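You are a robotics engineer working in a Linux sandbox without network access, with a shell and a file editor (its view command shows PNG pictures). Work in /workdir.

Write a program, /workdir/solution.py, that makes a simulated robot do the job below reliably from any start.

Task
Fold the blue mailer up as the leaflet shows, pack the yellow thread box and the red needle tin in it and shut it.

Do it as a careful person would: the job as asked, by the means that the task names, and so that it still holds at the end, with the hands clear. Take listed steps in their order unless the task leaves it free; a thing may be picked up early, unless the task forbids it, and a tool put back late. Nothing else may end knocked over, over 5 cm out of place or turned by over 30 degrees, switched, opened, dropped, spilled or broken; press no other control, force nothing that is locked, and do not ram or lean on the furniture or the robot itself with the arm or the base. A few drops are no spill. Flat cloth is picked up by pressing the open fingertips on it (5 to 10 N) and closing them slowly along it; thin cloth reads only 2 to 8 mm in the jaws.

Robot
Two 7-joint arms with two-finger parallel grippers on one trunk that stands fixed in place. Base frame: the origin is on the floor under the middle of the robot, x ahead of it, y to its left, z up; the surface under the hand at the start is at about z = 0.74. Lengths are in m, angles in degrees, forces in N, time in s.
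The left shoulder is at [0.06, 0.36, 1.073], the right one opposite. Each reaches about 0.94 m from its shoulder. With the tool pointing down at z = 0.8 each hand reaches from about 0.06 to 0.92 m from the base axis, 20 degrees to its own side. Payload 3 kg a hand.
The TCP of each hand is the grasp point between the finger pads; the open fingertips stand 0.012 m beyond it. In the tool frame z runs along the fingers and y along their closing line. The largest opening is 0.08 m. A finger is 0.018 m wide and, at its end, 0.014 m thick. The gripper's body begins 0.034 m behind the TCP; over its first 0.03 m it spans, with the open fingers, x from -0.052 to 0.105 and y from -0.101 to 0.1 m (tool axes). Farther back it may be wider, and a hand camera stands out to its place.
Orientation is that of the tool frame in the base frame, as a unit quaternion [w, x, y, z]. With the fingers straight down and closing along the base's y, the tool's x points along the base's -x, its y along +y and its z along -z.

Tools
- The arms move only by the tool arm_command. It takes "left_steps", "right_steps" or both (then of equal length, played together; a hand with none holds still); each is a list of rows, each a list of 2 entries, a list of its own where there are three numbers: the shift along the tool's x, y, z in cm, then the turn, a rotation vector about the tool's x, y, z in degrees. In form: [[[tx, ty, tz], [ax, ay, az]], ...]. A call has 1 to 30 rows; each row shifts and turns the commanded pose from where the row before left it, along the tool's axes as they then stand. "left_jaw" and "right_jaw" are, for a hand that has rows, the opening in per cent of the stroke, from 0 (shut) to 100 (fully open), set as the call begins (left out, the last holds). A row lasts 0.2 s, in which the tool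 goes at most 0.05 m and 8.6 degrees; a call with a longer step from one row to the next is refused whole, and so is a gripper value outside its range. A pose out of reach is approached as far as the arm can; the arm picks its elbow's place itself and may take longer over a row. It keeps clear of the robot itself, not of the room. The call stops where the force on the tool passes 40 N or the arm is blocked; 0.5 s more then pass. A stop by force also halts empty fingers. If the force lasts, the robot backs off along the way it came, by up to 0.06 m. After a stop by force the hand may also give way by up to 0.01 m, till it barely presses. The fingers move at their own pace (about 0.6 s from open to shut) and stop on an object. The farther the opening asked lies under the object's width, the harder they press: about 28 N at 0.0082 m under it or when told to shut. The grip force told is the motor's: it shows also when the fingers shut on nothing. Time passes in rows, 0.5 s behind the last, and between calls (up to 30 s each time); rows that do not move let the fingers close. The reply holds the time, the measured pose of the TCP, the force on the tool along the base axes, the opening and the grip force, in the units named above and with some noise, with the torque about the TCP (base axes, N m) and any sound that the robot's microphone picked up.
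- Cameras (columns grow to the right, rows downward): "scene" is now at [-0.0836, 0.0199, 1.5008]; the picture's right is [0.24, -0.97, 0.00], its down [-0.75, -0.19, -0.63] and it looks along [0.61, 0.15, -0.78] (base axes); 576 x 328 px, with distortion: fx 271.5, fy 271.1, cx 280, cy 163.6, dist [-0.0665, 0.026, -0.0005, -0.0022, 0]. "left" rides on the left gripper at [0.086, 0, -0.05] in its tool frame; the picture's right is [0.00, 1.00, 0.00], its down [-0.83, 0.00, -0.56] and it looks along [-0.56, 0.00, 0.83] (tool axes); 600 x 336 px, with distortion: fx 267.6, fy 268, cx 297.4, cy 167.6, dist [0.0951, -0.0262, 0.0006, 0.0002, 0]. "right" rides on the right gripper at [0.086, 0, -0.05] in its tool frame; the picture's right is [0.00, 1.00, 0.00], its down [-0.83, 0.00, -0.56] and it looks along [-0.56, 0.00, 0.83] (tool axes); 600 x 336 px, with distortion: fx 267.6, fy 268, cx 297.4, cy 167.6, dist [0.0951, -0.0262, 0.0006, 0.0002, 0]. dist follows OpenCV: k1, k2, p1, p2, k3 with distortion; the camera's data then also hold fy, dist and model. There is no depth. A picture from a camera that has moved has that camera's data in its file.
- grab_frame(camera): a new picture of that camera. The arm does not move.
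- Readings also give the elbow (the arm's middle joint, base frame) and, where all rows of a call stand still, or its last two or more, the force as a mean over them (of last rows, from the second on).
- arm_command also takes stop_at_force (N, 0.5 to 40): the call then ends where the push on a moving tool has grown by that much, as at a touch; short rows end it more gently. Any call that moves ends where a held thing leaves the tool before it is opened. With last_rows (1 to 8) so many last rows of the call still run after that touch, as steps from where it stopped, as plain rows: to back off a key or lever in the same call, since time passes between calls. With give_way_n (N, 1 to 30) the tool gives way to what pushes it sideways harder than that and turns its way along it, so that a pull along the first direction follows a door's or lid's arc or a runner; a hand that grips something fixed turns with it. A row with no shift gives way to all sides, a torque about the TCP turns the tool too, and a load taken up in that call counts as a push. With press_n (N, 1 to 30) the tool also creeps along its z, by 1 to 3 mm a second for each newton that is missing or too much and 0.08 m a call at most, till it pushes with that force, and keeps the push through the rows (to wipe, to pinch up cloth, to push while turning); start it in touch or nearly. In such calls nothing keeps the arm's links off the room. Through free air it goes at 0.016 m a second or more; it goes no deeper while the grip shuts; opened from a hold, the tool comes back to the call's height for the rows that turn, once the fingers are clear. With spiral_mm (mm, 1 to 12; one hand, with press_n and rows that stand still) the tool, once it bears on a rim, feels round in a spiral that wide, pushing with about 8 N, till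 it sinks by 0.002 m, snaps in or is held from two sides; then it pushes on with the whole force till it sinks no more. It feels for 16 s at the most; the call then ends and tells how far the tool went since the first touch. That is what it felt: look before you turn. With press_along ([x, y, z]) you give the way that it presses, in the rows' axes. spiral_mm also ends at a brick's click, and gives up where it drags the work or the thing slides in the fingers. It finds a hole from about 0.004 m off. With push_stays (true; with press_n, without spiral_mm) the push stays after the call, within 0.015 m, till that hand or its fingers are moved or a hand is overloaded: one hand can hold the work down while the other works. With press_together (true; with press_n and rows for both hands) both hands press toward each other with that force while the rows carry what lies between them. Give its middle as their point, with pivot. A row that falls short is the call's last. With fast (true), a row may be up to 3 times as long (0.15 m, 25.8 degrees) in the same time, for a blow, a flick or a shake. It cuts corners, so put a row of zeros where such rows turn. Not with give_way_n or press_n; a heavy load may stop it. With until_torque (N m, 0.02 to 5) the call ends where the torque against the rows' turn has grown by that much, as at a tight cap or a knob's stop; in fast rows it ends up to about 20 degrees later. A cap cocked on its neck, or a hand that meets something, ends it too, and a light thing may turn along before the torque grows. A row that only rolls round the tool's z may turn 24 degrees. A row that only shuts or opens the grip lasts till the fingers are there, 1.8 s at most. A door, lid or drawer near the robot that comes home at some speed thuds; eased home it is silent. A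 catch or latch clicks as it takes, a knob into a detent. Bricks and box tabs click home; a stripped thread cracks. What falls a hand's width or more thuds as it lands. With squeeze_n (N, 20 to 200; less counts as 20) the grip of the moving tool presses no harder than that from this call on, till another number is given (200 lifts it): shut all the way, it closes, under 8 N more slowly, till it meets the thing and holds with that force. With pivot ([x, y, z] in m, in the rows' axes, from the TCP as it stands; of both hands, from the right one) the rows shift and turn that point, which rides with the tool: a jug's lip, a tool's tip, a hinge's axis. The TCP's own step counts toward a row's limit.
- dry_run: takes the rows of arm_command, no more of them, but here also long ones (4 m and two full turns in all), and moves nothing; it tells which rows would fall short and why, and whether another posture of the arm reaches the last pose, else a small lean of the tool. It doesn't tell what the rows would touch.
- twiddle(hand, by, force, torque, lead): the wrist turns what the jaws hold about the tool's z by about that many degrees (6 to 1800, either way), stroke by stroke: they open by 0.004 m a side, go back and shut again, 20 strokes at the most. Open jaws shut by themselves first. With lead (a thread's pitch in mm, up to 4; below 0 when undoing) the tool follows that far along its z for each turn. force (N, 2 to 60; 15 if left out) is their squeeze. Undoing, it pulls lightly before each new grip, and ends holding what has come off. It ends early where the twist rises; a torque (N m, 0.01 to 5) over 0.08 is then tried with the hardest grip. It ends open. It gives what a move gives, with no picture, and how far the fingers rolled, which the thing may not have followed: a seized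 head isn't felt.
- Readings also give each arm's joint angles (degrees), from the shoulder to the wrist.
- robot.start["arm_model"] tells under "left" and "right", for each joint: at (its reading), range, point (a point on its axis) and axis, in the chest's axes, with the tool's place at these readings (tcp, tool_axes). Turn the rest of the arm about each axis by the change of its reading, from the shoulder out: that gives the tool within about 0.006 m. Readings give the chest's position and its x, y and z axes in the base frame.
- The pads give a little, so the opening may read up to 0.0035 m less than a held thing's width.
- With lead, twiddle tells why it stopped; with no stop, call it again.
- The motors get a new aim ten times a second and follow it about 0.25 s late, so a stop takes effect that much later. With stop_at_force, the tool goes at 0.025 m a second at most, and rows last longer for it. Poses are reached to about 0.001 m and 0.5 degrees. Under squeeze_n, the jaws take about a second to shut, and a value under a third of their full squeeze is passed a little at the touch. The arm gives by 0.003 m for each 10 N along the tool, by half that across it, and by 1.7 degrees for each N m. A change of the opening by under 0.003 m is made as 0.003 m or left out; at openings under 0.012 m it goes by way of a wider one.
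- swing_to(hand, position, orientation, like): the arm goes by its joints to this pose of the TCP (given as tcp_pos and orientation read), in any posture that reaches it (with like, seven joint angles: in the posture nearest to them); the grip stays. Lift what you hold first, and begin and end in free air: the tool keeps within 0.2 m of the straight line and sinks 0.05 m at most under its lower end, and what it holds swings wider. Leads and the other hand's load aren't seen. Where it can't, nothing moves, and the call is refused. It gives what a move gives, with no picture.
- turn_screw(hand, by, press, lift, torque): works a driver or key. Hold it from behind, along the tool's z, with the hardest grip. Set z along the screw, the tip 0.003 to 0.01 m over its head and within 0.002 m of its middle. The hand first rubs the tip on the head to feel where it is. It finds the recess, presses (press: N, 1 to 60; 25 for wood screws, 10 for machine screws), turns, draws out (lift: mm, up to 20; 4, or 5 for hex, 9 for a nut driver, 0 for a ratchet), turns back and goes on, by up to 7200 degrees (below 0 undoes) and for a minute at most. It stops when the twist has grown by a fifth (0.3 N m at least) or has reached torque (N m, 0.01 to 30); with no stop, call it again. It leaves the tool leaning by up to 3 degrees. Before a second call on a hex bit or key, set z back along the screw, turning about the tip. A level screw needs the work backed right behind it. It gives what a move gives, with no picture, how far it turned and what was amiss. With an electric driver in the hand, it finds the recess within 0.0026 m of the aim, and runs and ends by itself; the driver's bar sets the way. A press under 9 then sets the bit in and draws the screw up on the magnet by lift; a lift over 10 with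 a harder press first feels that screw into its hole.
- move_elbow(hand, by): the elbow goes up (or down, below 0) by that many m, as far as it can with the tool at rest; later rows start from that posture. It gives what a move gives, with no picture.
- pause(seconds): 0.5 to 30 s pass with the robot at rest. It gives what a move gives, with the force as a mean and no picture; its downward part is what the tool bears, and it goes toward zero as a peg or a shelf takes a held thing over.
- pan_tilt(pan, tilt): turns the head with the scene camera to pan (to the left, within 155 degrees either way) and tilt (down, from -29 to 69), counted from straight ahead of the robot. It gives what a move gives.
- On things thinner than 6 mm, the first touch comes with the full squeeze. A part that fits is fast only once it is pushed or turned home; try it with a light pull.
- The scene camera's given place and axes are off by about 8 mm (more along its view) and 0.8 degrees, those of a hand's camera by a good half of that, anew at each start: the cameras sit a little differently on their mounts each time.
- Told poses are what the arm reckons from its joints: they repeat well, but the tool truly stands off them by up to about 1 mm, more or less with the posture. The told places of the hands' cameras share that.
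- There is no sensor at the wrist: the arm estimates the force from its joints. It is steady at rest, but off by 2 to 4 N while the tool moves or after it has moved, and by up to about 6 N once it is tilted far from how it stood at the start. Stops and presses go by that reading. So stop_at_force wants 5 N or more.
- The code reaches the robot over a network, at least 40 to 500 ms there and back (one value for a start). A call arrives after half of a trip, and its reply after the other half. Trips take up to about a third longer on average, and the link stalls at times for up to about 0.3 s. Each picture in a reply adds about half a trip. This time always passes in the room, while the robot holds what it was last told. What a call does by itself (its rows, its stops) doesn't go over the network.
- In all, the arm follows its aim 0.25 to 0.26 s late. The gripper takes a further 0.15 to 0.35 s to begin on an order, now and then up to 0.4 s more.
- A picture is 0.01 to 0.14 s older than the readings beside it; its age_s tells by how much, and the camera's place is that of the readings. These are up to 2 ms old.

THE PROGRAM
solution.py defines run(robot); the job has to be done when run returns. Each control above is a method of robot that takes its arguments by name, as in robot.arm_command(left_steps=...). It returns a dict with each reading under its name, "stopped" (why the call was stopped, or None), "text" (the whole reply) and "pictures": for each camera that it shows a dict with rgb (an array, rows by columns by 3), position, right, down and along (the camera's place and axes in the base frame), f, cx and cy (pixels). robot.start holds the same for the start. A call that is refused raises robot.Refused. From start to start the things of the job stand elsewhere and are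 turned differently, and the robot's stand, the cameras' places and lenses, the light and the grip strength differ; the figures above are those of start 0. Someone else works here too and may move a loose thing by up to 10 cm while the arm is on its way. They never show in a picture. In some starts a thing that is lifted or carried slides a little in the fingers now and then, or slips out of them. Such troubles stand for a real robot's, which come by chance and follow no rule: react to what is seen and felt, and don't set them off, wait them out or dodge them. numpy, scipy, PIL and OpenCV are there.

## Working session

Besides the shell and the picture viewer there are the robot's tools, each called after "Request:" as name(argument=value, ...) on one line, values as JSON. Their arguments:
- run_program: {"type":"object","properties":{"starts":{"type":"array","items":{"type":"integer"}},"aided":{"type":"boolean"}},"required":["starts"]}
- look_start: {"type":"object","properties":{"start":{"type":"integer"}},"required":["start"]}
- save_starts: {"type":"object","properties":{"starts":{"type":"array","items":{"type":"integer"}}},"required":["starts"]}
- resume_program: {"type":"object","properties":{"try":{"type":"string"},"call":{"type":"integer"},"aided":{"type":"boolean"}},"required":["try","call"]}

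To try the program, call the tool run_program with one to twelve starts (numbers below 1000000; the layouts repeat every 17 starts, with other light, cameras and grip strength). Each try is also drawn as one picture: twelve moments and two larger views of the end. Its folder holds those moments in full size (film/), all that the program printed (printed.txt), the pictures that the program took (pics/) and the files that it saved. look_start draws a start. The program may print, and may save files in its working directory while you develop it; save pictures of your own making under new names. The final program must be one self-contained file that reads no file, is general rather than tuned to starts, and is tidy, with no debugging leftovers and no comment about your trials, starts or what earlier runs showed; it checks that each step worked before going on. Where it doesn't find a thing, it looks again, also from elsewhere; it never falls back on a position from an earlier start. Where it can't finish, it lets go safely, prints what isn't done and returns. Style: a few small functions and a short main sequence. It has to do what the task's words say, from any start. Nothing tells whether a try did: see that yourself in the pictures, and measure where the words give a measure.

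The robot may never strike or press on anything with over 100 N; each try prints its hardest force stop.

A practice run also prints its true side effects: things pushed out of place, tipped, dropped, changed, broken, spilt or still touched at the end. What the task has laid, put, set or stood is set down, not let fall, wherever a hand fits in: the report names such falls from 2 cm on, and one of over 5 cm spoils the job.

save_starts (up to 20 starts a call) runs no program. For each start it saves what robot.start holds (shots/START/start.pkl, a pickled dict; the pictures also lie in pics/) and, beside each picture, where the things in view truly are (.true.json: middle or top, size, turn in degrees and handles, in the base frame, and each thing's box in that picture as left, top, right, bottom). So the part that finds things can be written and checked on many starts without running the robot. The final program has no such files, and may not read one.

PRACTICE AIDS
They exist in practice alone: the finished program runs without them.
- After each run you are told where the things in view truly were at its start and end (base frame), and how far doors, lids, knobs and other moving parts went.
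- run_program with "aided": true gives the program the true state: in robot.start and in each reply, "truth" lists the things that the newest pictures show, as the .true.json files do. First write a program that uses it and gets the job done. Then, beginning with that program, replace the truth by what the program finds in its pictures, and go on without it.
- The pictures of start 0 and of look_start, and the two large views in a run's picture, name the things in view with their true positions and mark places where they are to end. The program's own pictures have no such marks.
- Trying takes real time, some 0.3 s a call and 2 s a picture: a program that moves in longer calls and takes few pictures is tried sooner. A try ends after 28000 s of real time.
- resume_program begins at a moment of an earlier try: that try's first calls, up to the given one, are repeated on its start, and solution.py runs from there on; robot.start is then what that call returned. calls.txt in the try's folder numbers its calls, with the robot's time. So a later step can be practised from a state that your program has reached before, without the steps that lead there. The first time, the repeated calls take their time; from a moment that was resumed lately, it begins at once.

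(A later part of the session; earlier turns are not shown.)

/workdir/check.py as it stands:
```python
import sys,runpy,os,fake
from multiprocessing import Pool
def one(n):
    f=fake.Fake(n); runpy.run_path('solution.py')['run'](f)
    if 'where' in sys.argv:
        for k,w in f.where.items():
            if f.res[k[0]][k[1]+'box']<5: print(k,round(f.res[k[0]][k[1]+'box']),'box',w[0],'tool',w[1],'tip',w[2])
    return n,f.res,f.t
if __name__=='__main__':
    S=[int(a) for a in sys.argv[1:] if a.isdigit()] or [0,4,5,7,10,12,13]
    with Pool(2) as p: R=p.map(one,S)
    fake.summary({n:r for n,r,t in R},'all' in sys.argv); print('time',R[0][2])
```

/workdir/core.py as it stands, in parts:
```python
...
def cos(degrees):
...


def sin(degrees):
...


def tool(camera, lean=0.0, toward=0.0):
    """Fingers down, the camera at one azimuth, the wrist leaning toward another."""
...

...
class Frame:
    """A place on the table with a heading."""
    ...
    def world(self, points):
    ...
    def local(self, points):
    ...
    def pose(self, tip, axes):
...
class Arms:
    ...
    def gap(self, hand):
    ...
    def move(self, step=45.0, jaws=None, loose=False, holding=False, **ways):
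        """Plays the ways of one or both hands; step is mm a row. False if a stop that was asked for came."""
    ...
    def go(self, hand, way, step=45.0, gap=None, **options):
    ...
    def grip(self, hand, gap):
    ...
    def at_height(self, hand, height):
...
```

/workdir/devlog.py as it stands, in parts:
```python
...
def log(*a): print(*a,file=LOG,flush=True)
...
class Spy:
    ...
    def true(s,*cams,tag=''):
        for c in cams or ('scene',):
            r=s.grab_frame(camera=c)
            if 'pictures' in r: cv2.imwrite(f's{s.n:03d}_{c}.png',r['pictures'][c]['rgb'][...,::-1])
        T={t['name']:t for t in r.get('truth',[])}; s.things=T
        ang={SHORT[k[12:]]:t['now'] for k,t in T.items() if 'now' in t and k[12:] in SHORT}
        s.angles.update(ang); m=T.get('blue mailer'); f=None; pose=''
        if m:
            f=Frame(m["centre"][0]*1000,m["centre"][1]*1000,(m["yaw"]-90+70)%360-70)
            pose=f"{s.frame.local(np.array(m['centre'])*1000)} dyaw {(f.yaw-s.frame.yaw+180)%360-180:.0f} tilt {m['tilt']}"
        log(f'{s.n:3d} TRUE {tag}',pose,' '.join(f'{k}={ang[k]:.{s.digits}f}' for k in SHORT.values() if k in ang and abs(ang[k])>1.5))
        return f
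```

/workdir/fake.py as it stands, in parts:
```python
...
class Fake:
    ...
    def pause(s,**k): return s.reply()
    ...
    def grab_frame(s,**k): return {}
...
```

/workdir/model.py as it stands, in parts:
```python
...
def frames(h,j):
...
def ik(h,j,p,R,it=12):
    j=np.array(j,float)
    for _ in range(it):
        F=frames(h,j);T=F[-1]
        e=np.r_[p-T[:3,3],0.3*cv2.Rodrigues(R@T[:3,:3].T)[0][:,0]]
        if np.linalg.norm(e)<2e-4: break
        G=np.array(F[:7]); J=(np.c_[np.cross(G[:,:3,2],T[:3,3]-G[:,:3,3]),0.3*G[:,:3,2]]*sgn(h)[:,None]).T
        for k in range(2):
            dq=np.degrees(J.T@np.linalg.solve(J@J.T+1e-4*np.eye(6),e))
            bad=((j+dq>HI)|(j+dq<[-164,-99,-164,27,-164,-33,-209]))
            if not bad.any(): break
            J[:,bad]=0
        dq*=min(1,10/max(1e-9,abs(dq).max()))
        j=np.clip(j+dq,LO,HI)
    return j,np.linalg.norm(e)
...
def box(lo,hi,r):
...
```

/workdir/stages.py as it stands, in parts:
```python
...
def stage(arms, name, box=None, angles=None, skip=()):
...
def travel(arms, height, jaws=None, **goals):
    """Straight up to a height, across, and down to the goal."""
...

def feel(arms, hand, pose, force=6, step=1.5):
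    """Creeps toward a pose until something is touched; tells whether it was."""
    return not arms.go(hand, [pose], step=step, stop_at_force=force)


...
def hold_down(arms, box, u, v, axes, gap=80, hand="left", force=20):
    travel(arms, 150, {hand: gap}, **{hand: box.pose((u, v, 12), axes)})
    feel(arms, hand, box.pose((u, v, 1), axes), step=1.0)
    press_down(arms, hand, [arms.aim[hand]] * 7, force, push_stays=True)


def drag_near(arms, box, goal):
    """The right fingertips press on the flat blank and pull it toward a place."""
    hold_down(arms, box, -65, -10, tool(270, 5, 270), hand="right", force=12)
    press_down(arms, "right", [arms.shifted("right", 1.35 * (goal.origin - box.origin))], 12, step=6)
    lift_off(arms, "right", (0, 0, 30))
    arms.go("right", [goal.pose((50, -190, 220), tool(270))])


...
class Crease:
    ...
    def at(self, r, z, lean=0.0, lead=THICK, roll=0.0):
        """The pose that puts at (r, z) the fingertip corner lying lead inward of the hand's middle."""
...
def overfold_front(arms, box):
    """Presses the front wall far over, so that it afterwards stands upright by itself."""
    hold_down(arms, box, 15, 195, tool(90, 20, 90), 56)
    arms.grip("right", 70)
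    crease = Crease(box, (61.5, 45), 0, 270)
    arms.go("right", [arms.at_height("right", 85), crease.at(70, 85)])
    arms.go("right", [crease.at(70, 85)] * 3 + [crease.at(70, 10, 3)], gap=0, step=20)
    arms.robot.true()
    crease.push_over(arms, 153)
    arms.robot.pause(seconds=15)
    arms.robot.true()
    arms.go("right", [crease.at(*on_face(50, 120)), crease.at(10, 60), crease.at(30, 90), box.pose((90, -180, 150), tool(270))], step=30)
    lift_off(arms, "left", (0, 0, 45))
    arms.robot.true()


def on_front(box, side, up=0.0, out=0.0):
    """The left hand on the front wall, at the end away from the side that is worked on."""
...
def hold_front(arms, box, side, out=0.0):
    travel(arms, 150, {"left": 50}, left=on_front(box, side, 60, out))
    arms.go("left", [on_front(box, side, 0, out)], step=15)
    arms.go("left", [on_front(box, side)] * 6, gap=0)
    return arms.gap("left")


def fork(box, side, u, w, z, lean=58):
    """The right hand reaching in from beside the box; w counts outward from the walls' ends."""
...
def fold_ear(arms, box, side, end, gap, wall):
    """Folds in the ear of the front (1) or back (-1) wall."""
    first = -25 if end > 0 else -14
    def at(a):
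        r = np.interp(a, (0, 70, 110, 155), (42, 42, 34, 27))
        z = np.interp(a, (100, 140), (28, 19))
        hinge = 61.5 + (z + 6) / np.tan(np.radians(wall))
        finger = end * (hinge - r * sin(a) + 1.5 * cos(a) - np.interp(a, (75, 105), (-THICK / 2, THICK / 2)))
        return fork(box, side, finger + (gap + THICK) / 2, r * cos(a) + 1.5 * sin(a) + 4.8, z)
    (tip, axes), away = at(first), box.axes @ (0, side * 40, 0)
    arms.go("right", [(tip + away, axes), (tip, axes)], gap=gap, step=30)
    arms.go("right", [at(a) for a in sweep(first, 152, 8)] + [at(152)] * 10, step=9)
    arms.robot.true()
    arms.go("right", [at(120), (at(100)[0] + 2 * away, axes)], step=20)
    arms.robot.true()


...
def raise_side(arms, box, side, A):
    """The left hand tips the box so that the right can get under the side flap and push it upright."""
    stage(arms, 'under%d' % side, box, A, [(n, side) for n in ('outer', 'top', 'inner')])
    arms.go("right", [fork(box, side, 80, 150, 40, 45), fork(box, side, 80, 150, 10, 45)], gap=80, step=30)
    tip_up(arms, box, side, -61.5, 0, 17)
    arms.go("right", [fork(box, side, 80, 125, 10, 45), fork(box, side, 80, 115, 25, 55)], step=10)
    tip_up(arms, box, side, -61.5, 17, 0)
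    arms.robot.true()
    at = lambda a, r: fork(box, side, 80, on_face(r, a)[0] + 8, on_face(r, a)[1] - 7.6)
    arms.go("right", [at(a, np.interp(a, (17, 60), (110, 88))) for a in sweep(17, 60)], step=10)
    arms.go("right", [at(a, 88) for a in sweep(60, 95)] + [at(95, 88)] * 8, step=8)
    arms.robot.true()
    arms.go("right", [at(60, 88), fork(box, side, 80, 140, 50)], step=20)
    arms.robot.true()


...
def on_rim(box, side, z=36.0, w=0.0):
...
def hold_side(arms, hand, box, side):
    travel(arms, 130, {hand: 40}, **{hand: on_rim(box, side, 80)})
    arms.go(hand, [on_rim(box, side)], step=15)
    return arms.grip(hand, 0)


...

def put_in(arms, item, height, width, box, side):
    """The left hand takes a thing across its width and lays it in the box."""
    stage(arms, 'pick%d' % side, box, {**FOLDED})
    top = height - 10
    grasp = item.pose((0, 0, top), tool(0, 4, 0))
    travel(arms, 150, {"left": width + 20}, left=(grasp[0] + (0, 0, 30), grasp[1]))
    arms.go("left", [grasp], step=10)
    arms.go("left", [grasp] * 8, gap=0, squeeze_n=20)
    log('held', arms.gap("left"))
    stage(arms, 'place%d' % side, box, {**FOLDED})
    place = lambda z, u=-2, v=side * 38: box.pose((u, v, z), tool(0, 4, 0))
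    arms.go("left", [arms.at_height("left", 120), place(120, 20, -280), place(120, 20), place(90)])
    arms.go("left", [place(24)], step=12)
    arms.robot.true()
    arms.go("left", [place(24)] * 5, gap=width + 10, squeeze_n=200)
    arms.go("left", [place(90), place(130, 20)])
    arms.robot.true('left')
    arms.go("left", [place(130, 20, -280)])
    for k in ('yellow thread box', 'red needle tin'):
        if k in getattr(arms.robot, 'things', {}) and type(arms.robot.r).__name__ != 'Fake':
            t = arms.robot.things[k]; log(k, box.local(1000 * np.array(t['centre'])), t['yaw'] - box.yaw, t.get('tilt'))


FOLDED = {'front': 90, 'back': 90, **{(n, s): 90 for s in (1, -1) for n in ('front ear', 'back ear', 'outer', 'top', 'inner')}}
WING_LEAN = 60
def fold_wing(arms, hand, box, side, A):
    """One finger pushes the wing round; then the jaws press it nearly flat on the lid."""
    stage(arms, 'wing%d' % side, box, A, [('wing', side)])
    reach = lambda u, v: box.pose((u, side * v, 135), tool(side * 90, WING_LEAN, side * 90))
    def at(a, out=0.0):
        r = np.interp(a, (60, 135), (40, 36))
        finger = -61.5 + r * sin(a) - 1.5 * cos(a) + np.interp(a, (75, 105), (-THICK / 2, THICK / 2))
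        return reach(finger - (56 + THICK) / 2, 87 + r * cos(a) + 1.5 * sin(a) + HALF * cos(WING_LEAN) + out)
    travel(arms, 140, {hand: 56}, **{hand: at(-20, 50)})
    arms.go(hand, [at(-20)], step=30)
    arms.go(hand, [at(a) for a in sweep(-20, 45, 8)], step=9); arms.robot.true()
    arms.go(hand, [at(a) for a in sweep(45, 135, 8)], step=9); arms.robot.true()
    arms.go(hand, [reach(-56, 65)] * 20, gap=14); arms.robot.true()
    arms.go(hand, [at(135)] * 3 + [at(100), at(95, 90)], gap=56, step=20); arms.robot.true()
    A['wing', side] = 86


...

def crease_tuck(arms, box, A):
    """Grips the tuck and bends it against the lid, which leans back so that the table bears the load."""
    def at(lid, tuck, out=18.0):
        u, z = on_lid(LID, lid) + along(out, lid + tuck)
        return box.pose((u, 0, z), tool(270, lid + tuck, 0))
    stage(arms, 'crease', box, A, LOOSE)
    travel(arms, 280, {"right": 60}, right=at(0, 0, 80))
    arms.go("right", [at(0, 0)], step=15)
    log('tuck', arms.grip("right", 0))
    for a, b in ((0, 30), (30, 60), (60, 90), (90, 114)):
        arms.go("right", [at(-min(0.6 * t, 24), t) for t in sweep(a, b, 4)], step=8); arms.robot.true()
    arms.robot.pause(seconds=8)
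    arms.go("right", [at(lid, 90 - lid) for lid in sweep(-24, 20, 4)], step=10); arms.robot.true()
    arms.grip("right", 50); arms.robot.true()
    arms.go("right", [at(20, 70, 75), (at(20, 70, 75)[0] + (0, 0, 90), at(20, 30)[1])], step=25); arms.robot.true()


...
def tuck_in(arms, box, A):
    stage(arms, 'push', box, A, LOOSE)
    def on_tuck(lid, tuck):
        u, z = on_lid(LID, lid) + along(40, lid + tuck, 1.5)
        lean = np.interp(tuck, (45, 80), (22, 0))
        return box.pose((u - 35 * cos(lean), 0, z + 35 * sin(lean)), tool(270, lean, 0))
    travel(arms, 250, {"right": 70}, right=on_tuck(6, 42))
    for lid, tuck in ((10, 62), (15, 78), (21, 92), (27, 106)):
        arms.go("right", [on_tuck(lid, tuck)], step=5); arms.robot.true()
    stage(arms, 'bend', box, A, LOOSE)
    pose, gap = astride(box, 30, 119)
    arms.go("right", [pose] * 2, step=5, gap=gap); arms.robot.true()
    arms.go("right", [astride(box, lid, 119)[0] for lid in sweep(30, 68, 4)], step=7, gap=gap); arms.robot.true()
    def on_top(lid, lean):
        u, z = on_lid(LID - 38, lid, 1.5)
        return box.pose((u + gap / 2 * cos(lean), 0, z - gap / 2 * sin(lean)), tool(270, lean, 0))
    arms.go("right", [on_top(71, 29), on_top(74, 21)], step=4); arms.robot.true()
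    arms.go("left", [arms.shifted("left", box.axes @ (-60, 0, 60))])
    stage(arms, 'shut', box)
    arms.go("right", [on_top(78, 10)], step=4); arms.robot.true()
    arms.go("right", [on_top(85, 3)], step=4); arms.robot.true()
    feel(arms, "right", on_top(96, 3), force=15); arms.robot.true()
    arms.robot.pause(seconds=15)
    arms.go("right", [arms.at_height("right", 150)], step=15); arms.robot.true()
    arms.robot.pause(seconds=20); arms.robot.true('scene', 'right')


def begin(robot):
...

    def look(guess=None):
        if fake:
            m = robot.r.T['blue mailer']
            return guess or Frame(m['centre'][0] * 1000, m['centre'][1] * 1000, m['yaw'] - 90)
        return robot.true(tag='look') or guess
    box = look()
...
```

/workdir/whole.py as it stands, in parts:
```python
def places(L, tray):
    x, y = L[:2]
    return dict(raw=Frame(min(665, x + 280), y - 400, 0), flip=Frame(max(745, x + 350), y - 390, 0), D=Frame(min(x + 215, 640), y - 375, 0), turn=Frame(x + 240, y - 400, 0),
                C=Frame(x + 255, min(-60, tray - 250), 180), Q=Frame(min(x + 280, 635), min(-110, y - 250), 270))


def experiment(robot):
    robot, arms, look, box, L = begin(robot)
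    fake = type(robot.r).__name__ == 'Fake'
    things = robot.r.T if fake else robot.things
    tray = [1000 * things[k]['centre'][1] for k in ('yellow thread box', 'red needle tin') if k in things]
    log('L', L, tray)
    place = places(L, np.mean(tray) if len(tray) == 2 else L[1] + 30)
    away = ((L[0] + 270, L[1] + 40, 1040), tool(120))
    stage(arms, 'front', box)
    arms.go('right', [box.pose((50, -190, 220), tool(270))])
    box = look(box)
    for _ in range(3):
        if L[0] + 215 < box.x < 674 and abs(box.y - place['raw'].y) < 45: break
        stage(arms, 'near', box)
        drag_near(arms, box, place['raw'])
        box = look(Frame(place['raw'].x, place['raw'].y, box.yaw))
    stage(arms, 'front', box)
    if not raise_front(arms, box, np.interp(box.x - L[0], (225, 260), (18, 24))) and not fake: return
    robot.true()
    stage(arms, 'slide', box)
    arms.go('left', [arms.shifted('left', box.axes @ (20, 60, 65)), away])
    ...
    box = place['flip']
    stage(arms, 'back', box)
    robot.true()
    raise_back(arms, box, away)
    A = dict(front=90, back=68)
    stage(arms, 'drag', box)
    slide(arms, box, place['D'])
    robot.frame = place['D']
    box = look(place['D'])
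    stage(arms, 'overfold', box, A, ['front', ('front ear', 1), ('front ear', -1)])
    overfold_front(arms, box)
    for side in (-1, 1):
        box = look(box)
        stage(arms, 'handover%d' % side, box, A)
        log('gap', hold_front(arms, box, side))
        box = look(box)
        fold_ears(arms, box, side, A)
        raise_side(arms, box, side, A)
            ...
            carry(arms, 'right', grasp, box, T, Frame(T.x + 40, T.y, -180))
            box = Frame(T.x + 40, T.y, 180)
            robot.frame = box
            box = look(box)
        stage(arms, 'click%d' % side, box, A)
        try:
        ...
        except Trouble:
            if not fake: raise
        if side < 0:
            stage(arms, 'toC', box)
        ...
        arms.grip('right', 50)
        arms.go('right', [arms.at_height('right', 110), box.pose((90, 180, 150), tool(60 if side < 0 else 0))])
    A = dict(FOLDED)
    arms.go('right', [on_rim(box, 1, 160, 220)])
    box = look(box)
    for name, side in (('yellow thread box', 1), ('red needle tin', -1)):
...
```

```bash
cd /workdir && sed -i 's/min(x + 215, 640)/min(x + 215, 628)/' whole.py && cat > scan4.py <<'E'
import fake,numpy as np,itertools
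from multiprocessing import Pool
src=open('core.py').read()+open('devlog.py').read()+open('stages.py').read()
def one(a):
    n,x,y,lean=a
    G={}; exec(src,G)
    f=fake.Fake(n); robot,arms,look,box,L=G['begin'](f); B=G['Frame'](x,L[1]+y,box.yaw)
    arms.go('right',[B.pose((50,-190,220),G['tool'](270))])
    G['stage'](arms,'front',B); G['raise_front'](arms,B,lean); r=f.res['front']
    return a,*['%s %.0f'%(k,r[k]) for k in ('Lleaf','hands','Rerr','Rj4')]
if __name__=='__main__':
    with Pool(2) as p:
        for r in p.imap(one,itertools.product([13,12],[665,680],[-370,-400,-430],[18])): print(*r)
E
OMP_NUM_THREADS=1 python3 scan4.py
```

```text
(13, 665, -370, 18) Lleaf 11 hands -2 Rerr -0 Rj4 60
(13, 665, -400, 18) Lleaf 9 hands -6 Rerr -0 Rj4 61
(13, 665, -430, 18) Lleaf -8 hands -8 Rerr -0 Rj4 62
(13, 680, -370, 18) Lleaf 19 hands -3 Rerr -0 Rj4 50
(13, 680, -400, 18) Lleaf 7 hands -7 Rerr -0 Rj4 52
(13, 680, -430, 18) Lleaf -13 hands -9 Rerr -0 Rj4 53
(12, 665, -370, 18) Lleaf 34 hands 31 Rerr -0 Rj4 74
(12, 665, -400, 18) Lleaf 34 hands 26 Rerr -0 Rj4 75
(12, 665, -430, 18) Lleaf 26 hands 21 Rerr -0 Rj4 75
(12, 680, -370, 18) Lleaf 41 hands 31 Rerr -0 Rj4 68
(12, 680, -400, 18) Lleaf 36 hands 26 Rerr -0 Rj4 69
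(12, 680, -430, 18) Lleaf 28 hands 21 Rerr -0 Rj4 69
```

```bash
cd /workdir && python3 - <<'E'
s=open('devlog.py').read()
s=s.replace("        for c in cams or ('scene',):\n            r=s.grab_frame(camera=c)\n            if 'pictures' in r: cv2.imwrite(f's{s.n:03d}_{c}.png',r['pictures'][c]['rgb'][...,::-1])\n        T={t['name']:t for t in r.get('truth',[])}; s.things=T\n",
"""        T={}; pics={}
        for c in cams or ('scene',):
            r=s.grab_frame(camera=c); T.update({t['name']:t for t in r.get('truth',[])})
            if 'pictures' in r: pics[c]=r['pictures'][c]
        s.things=T
""")
s=s.replace("        return f","""        if tag and pics:
            import pickle; pickle.dump(dict(pics=pics,things=T,angles=dict(s.angles)),open(f'v{s.n:03d}_{tag}.pkl','wb'))
        return f""")
open('devlog.py','w').write(s)
s=open('stages.py').read()
s=s.replace("def look(guess=None):","def look(guess=None, tag='look'):").replace("return robot.true(tag='look') or guess","return robot.true('scene', 'left', 'right', tag=tag) or guess")
a=s.index('def put_in'); b=s.index('FOLDED =')
s=s[:a]+'''def put_in(arms, find, height, width, box, side):
    """The left hand takes a thing across its width and lays it in the box."""
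    stage(arms, 'pick%d' % side, box, {**FOLDED})
    grasp = lambda item, up=0: item.pose((0, 0, height - 10 + up), tool(0, 4, 0))
    item = find()
    travel(arms, 150, {"left": 80}, left=grasp(item, 110))
    item = find()
    arms.go("left", [grasp(item, 35)], step=25)
    item = find()
    arms.go("left", [grasp(item, 35), grasp(item)], step=8)
    arms.go("left", [grasp(item)] * 8, gap=0, squeeze_n=20)
    log('held', arms.gap("left"))
    stage(arms, 'place%d' % side, box, {**FOLDED})
    place = lambda z, u=-2, v=side * 38: box.pose((u, v, z), tool(0, 4, 0))
    arms.go("left", [arms.at_height("left", 120), place(120, 20, -280), place(120, 20), place(90)])
    arms.robot.true('scene', 'left', 'right', tag='carried')
    arms.go("left", [place(24)], step=12)
    arms.go("left", [place(24)] * 5, gap=width + 10, squeeze_n=200)
    arms.go("left", [place(90), place(130, 20)])
    arms.robot.true('left', 'right', tag='placed')
    arms.go("left", [place(130, 20, -280)])
    for k in ('yellow thread box', 'red needle tin'):
        if k in getattr(arms.robot, 'things', {}) and type(arms.robot.r).__name__ != 'Fake':
            t = arms.robot.things[k]; log(k, box.local(1000 * np.array(t['centre'])), t['yaw'] - box.yaw, t.get('tilt'))


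'''+s[b:]
s=s.replace('''    arms.go("left", [on_front(box, side, 0, out)], step=15)''','''    arms.robot.true('scene', 'left', 'right', tag='overfront')
    arms.go("left", [on_front(box, side, 0, out)], step=15)''')
s=s.replace('''    arms.go(hand, [on_rim(box, side)], step=15)''','''    arms.robot.true('scene', 'left', 'right', tag='overrim')
    arms.go(hand, [on_rim(box, side)], step=15)''')
s=s.replace('''    feel(arms, hand, box.pose((u, v, 1), axes), step=1.0)''','''    arms.robot.true('scene', 'left', 'right', tag='overhold')
    feel(arms, hand, box.pose((u, v, 1), axes), step=1.0)''')
s=s.replace('''    arms.go("right", [at(0, 0)], step=15)''','''    arms.robot.true('scene', 'left', 'right', tag='overtuck')
    arms.go("right", [at(0, 0)], step=15)''')
s=s.replace('''fork(box, side, 80, 140, 50)], step=20)
    arms.robot.true()''','''fork(box, side, 80, 140, 50)], step=20)
    arms.robot.true('scene', 'left', 'right', tag='raised')''')
s=s.replace('''    arms.go("right", [at(120), (at(100)[0] + 2 * away, axes)], step=20)
    arms.robot.true()''','''    arms.go("right", [at(120), (at(100)[0] + 2 * away, axes)], step=20)
    arms.robot.true('right', tag='ear')''')
s=s.replace("gap=56, step=20); arms.robot.true()","gap=56, step=20); arms.robot.true('scene', 'left', 'right', tag='wing')")
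s=s.replace('''    arms.robot.pause(seconds=20); arms.robot.true('scene', 'right')''','''    arms.go("right", [watch(box, "right")]); arms.robot.pause(seconds=10); arms.robot.true('scene', 'left', 'right', tag='shut')''')
s=s.replace('''def feel(''','''def watch(box, hand, camera=None, out=170, height=230):
    """A place from which a hand's camera has the whole mailer in view."""
    camera = camera or {"left": 90, "right": 270}[hand]
    return box.origin + (out * cos(camera), out * sin(camera), height), tool(camera)


def feel(''',1)
s=s.replace("box.pose((90, -180, 150), tool(270))], step=30)","watch(box, 'right')], step=30)").replace("goal.pose((50, -190, 220), tool(270))","watch(goal, 'right')")
s=s.replace('''    hold_down(arms, box, 15, 195, tool(90, 20, 90), 56)
    arms.grip("right", 70)
''','''    hold_down(arms, box, 15, 195, tool(90, 20, 90), 56)
''').replace('''[arms.at_height("right", 85), crease.at(70, 85)])''','''[crease.at(70, 85)])''')
open('stages.py','w').write(s)
s=open('whole.py').read()
s=s.replace("raw=Frame(min(665, x + 280), y - 400, 0)","raw=Frame(min(678, x + 280), y - 380, 0)").replace("L[0] + 215 < box.x < 674 and abs(box.y - place['raw'].y) < 45","L[0] + 215 < box.x < 692 and abs(box.y - place['raw'].y) < 38")
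s=s.replace('''    arms.go('right', [box.pose((50, -190, 220), tool(270))])
    box = look(box)
''','''    mid = Frame(*box.world((-60, 0, 0))[:2])
    arms.move(left=[watch(mid, 'left', 90, 230, 300)], right=[watch(mid, 'right', 190, 110, 270)])
    look(box, 'cal1')
    arms.move(left=[watch(mid, 'left', 70, 170, 270)], right=[watch(mid, 'right', 280, 170, 270)])
    box = look(box, 'cal2')
''')
s=s.replace('''    box = look(place['D'])
''','''    arms.grip('right', 70)
    arms.go('right', [arms.at_height('right', 100), watch(place['D'], 'right')])
    box = look(place['D'], 'atD')
''')
s=s.replace("box.pose((90, 180, 150), tool(60 if side < 0 else 0))","watch(box, 'right', 240)").replace("    arms.go('right', [on_rim(box, 1, 160, 220)])\n","")
a=s.index("        if not fake:\n            arms.go('left', [((L[0] + 250"); b=s.index("    box = look(box)\n    stage(arms, 'holdL'")
s=s[:a]+'''        arms.go('left', [((L[0] + 240, np.mean(tray or [L[1] + 50]) + 30, 940), tool(90))])
        def find():
            if not fake: robot.true('left', tag='item')
            t = (robot.r.T if fake else robot.things)[name]
            yaw = t['yaw'] + (0 if t['size'][0] > t['size'][1] else 90)
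            return Frame(1000 * t['centre'][0], 1000 * t['centre'][1], (yaw + 30) % 180 - 30)
        put_in(arms, find, *((24, 46) if side > 0 else (22, 52)), box, side)
'''+s[b:]
s=s.replace("    crease_tuck(arms, box, A)\n","    crease_tuck(arms, box, A)\n    arms.go('right', [watch(box, 'right', 270, 150, 260)])\n")
open('whole.py','w').write(s)
E
cat core.py devlog.py stages.py whole.py > solution.py; OMP_NUM_THREADS=1 python3 check.py `seq 0 16` | cut -c1-150
```

```text
front        Lj4=36(s10,n1)[262,-257,281] Lleaf=11(s13,n3)[194,-319,13] hands=4(s0,n13)[170,-377,57] [321,-407,44]
slide        hands=6(s0,n8)[165,-356,78] [321,-407,44] Rj4=35(s12,n1)[411,-444,44]
back         Lleaf=15(s13,n4)[152,-316,57] hands=19(s7,n2)[250,-326,161] [485,-443,45] Rj4=35(s12,n1)[411,-444,44]
overfold     Lleaf=24(s13,n2)[204,-175,12]
curl-1       Rlim=5(s7,n1)[257,-640,77]
prop         Lleaf=23(s13,n2)[94,-264,139]
click-1      Rbox=-7(s7,n17)[265,-304,18]
handover1    Lleaf=21(s8,n4)[193,-234,44]
under1       Lleaf=21(s8,n4)[193,-234,44] Lbox=-13(s16,n17)[211,-222,78]
curl1        Rerr=-32(s16,n3)[212,-555,76] Rlim=0(s6,n4)[213,-511,124] hands=5(s0,n17)[193,-273,44] [212,-423,87]
roll1        Rlim=0(s6,n4)[214,-331,44] hands=7(s0,n17)[193,-273,44] [214,-423,73] Lleaf=21(s8,n4)[193,-234,44]
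click1       Rlim=0(s6,n4)[214,-339,38] Rbox=-7(s8,n17)[239,-396,19]
pick1        Lleaf=25(s10,n2)[197,70,25]
place1       hands=4(s5,n17)[234,-382,141] [169,-492,242]
pick-1       Lleaf=10(s1,n1)[176,79,23]
place-1      Lleaf=25(s1,n1)[176,79,59]
swap         Rlim=0(s7,n5)[214,-329,47]
toQ          Rlim=3(s6,n5)[227,-348,47]
crease       Rlim=1(s14,n5)[267,-327,213]
backstop     Lleaf=17(s12,n2)[191,-171,61]
push         Rlim=2(s14,n4)[267,-378,156] hands=17(s16,n17)[280,-265,61] [280,-328,156]
bend         Rlim=2(s14,n4)[267,-388,148]
shut         Rlim=2(s6,n4)[280,-337,68]
time 589.8
```

```bash
cd /workdir && python3 - <<'E'
import numpy as np,model as M,re
for r in ('065_start0','065_start3'):
    st={};cur='start'
    for l in open(f'runs/{r}/log.txt'):
        if l.startswith('=='): cur=l.split()[1]
        elif re.match(r' *\d+ ',l): st[l.split()[0]]=cur
    R={}
    for l in open(f'runs/{r}/joints.txt'):
        k,h,*j=l.split(); j=np.array(list(map(float,j))); m=np.minimum(j-M.LO,M.HI-j)
        R.setdefault((h,st.get(k)),[]).append((j[2],m.min(),m.argmin()+1))
    for h in ('left','right'):
        print(r,h,*['%s:%d%s'%(s,v[-1][0],'' if min(a[1] for a in v)>15 else '(j%d %d)'%min((a[1],a[2]) for a in v)[::-1]) for (hh,s),v in R.items() if hh==h])
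E
```

```text
065_start0 left front:6 slide:16 back:13 overfold:25 handover-1:25 under-1:26 prop:23 roll-1:10 toC:5 handover1:23 under1:23 roll1:9 click1:7 pick1:6 place1:-7 pick-1:0 place-1:-17 holdL:-11 swap:-15 wing-1:27 toQ:-3 backstop:29
065_start0 right front:17 slide:10 back:11 drag:12 overfold:15 to:-36 fe-1:12 be-1:12 under-1:9 curl-1:32 roll-1:29 turn:-28 click-1:-25 toC:-35 fe1:-32 be1:-31 under1:-37 curl1:-26 roll1:-17 click1:-28 wing1:3 swap:-18 toQ:18 leave:19 crease:39 push:31
065_start3 left front:10 slide:21 back:17 overfold:26 handover-1:27 under-1:28 prop:27 roll-1:16 toC:12 handover1:25 under1:26 roll1:14 click1:9 pick1:18 place1:-6 pick-1:10 place-1:-17 holdL:-12 swap:-17 wing-1:27 toQ:-7 backstop:28
065_start3 right front:5 near:3 slide:6 back:11 drag:12 overfold:14 to:-27 fe-1:8 be-1:8 under-1:6 curl-1:31 roll-1:29 turn:-22 click-1:-22 toC:-25 fe1:-24 be1:-24 under1:-28 curl1:-28 roll1:-20 click1:-38 wing1:1 swap:-24 toQ:6 leave:5 crease:14 push:10
```

```bash
cd /workdir && python3 - <<'E'
s=open('model.py').read()
s=s.replace("    for _ in range(it):\n        F=frames(h,j);T=F[-1]\n","    j[2]*=.96\n    for _ in range(it):\n        F=frames(h,j);T=F[-1]\n")
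open('model.py','w').write(s)
s=open('whole.py').read()
s=s.replace("watch(box, 'right', 240)","watch(box, 'right', 260, 220)")
open('whole.py','w').write(s)
E
cat core.py devlog.py stages.py whole.py > solution.py; OMP_NUM_THREADS=1 python3 check.py 0 4 6 7 12 13 14 16 | cut -c1-130
```

```text
front        Lleaf=5(s13,n2)[194,-319,13] hands=4(s0,n6)[170,-377,57] [321,-407,44]
slide        hands=6(s0,n4)[165,-356,78] [321,-407,44] Rj4=35(s12,n1)[411,-444,44]
back         Lleaf=8(s13,n3)[152,-316,57] Rj4=35(s12,n1)[411,-444,44]
overfold     Lleaf=24(s13,n2)[204,-175,12]
prop         Lleaf=23(s13,n2)[94,-264,139]
click-1      Rbox=-7(s12,n8)[265,-304,19]
handover1    Lleaf=27(s16,n2)[193,-222,44]
under1       Lleaf=27(s16,n2)[193,-222,44] Lbox=-13(s6,n8)[211,-178,78]
curl1        Rleaf=11(s13,n2)[212,-268,87] hands=22(s16,n8)[193,-222,44] [212,-372,87]
roll1        Rleaf=17(s13,n2)[214,-276,38] hands=20(s7,n8)[193,-168,44] [214,-318,73] Lleaf=27(s16,n2)[193,-222,44]
click1       Rleaf=17(s13,n2)[214,-279,38] Rbox=-7(s12,n8)[240,-333,19]
swap         Rleaf=24(s13,n2)[214,-280,47]
backstop     Lleaf=16(s12,n2)[191,-171,61]
push         hands=17(s14,n8)[268,-315,61] [267,-378,156]
bend         Lleaf=30(s12,n1)[191,-184,91]
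time 590.9999999999999
```

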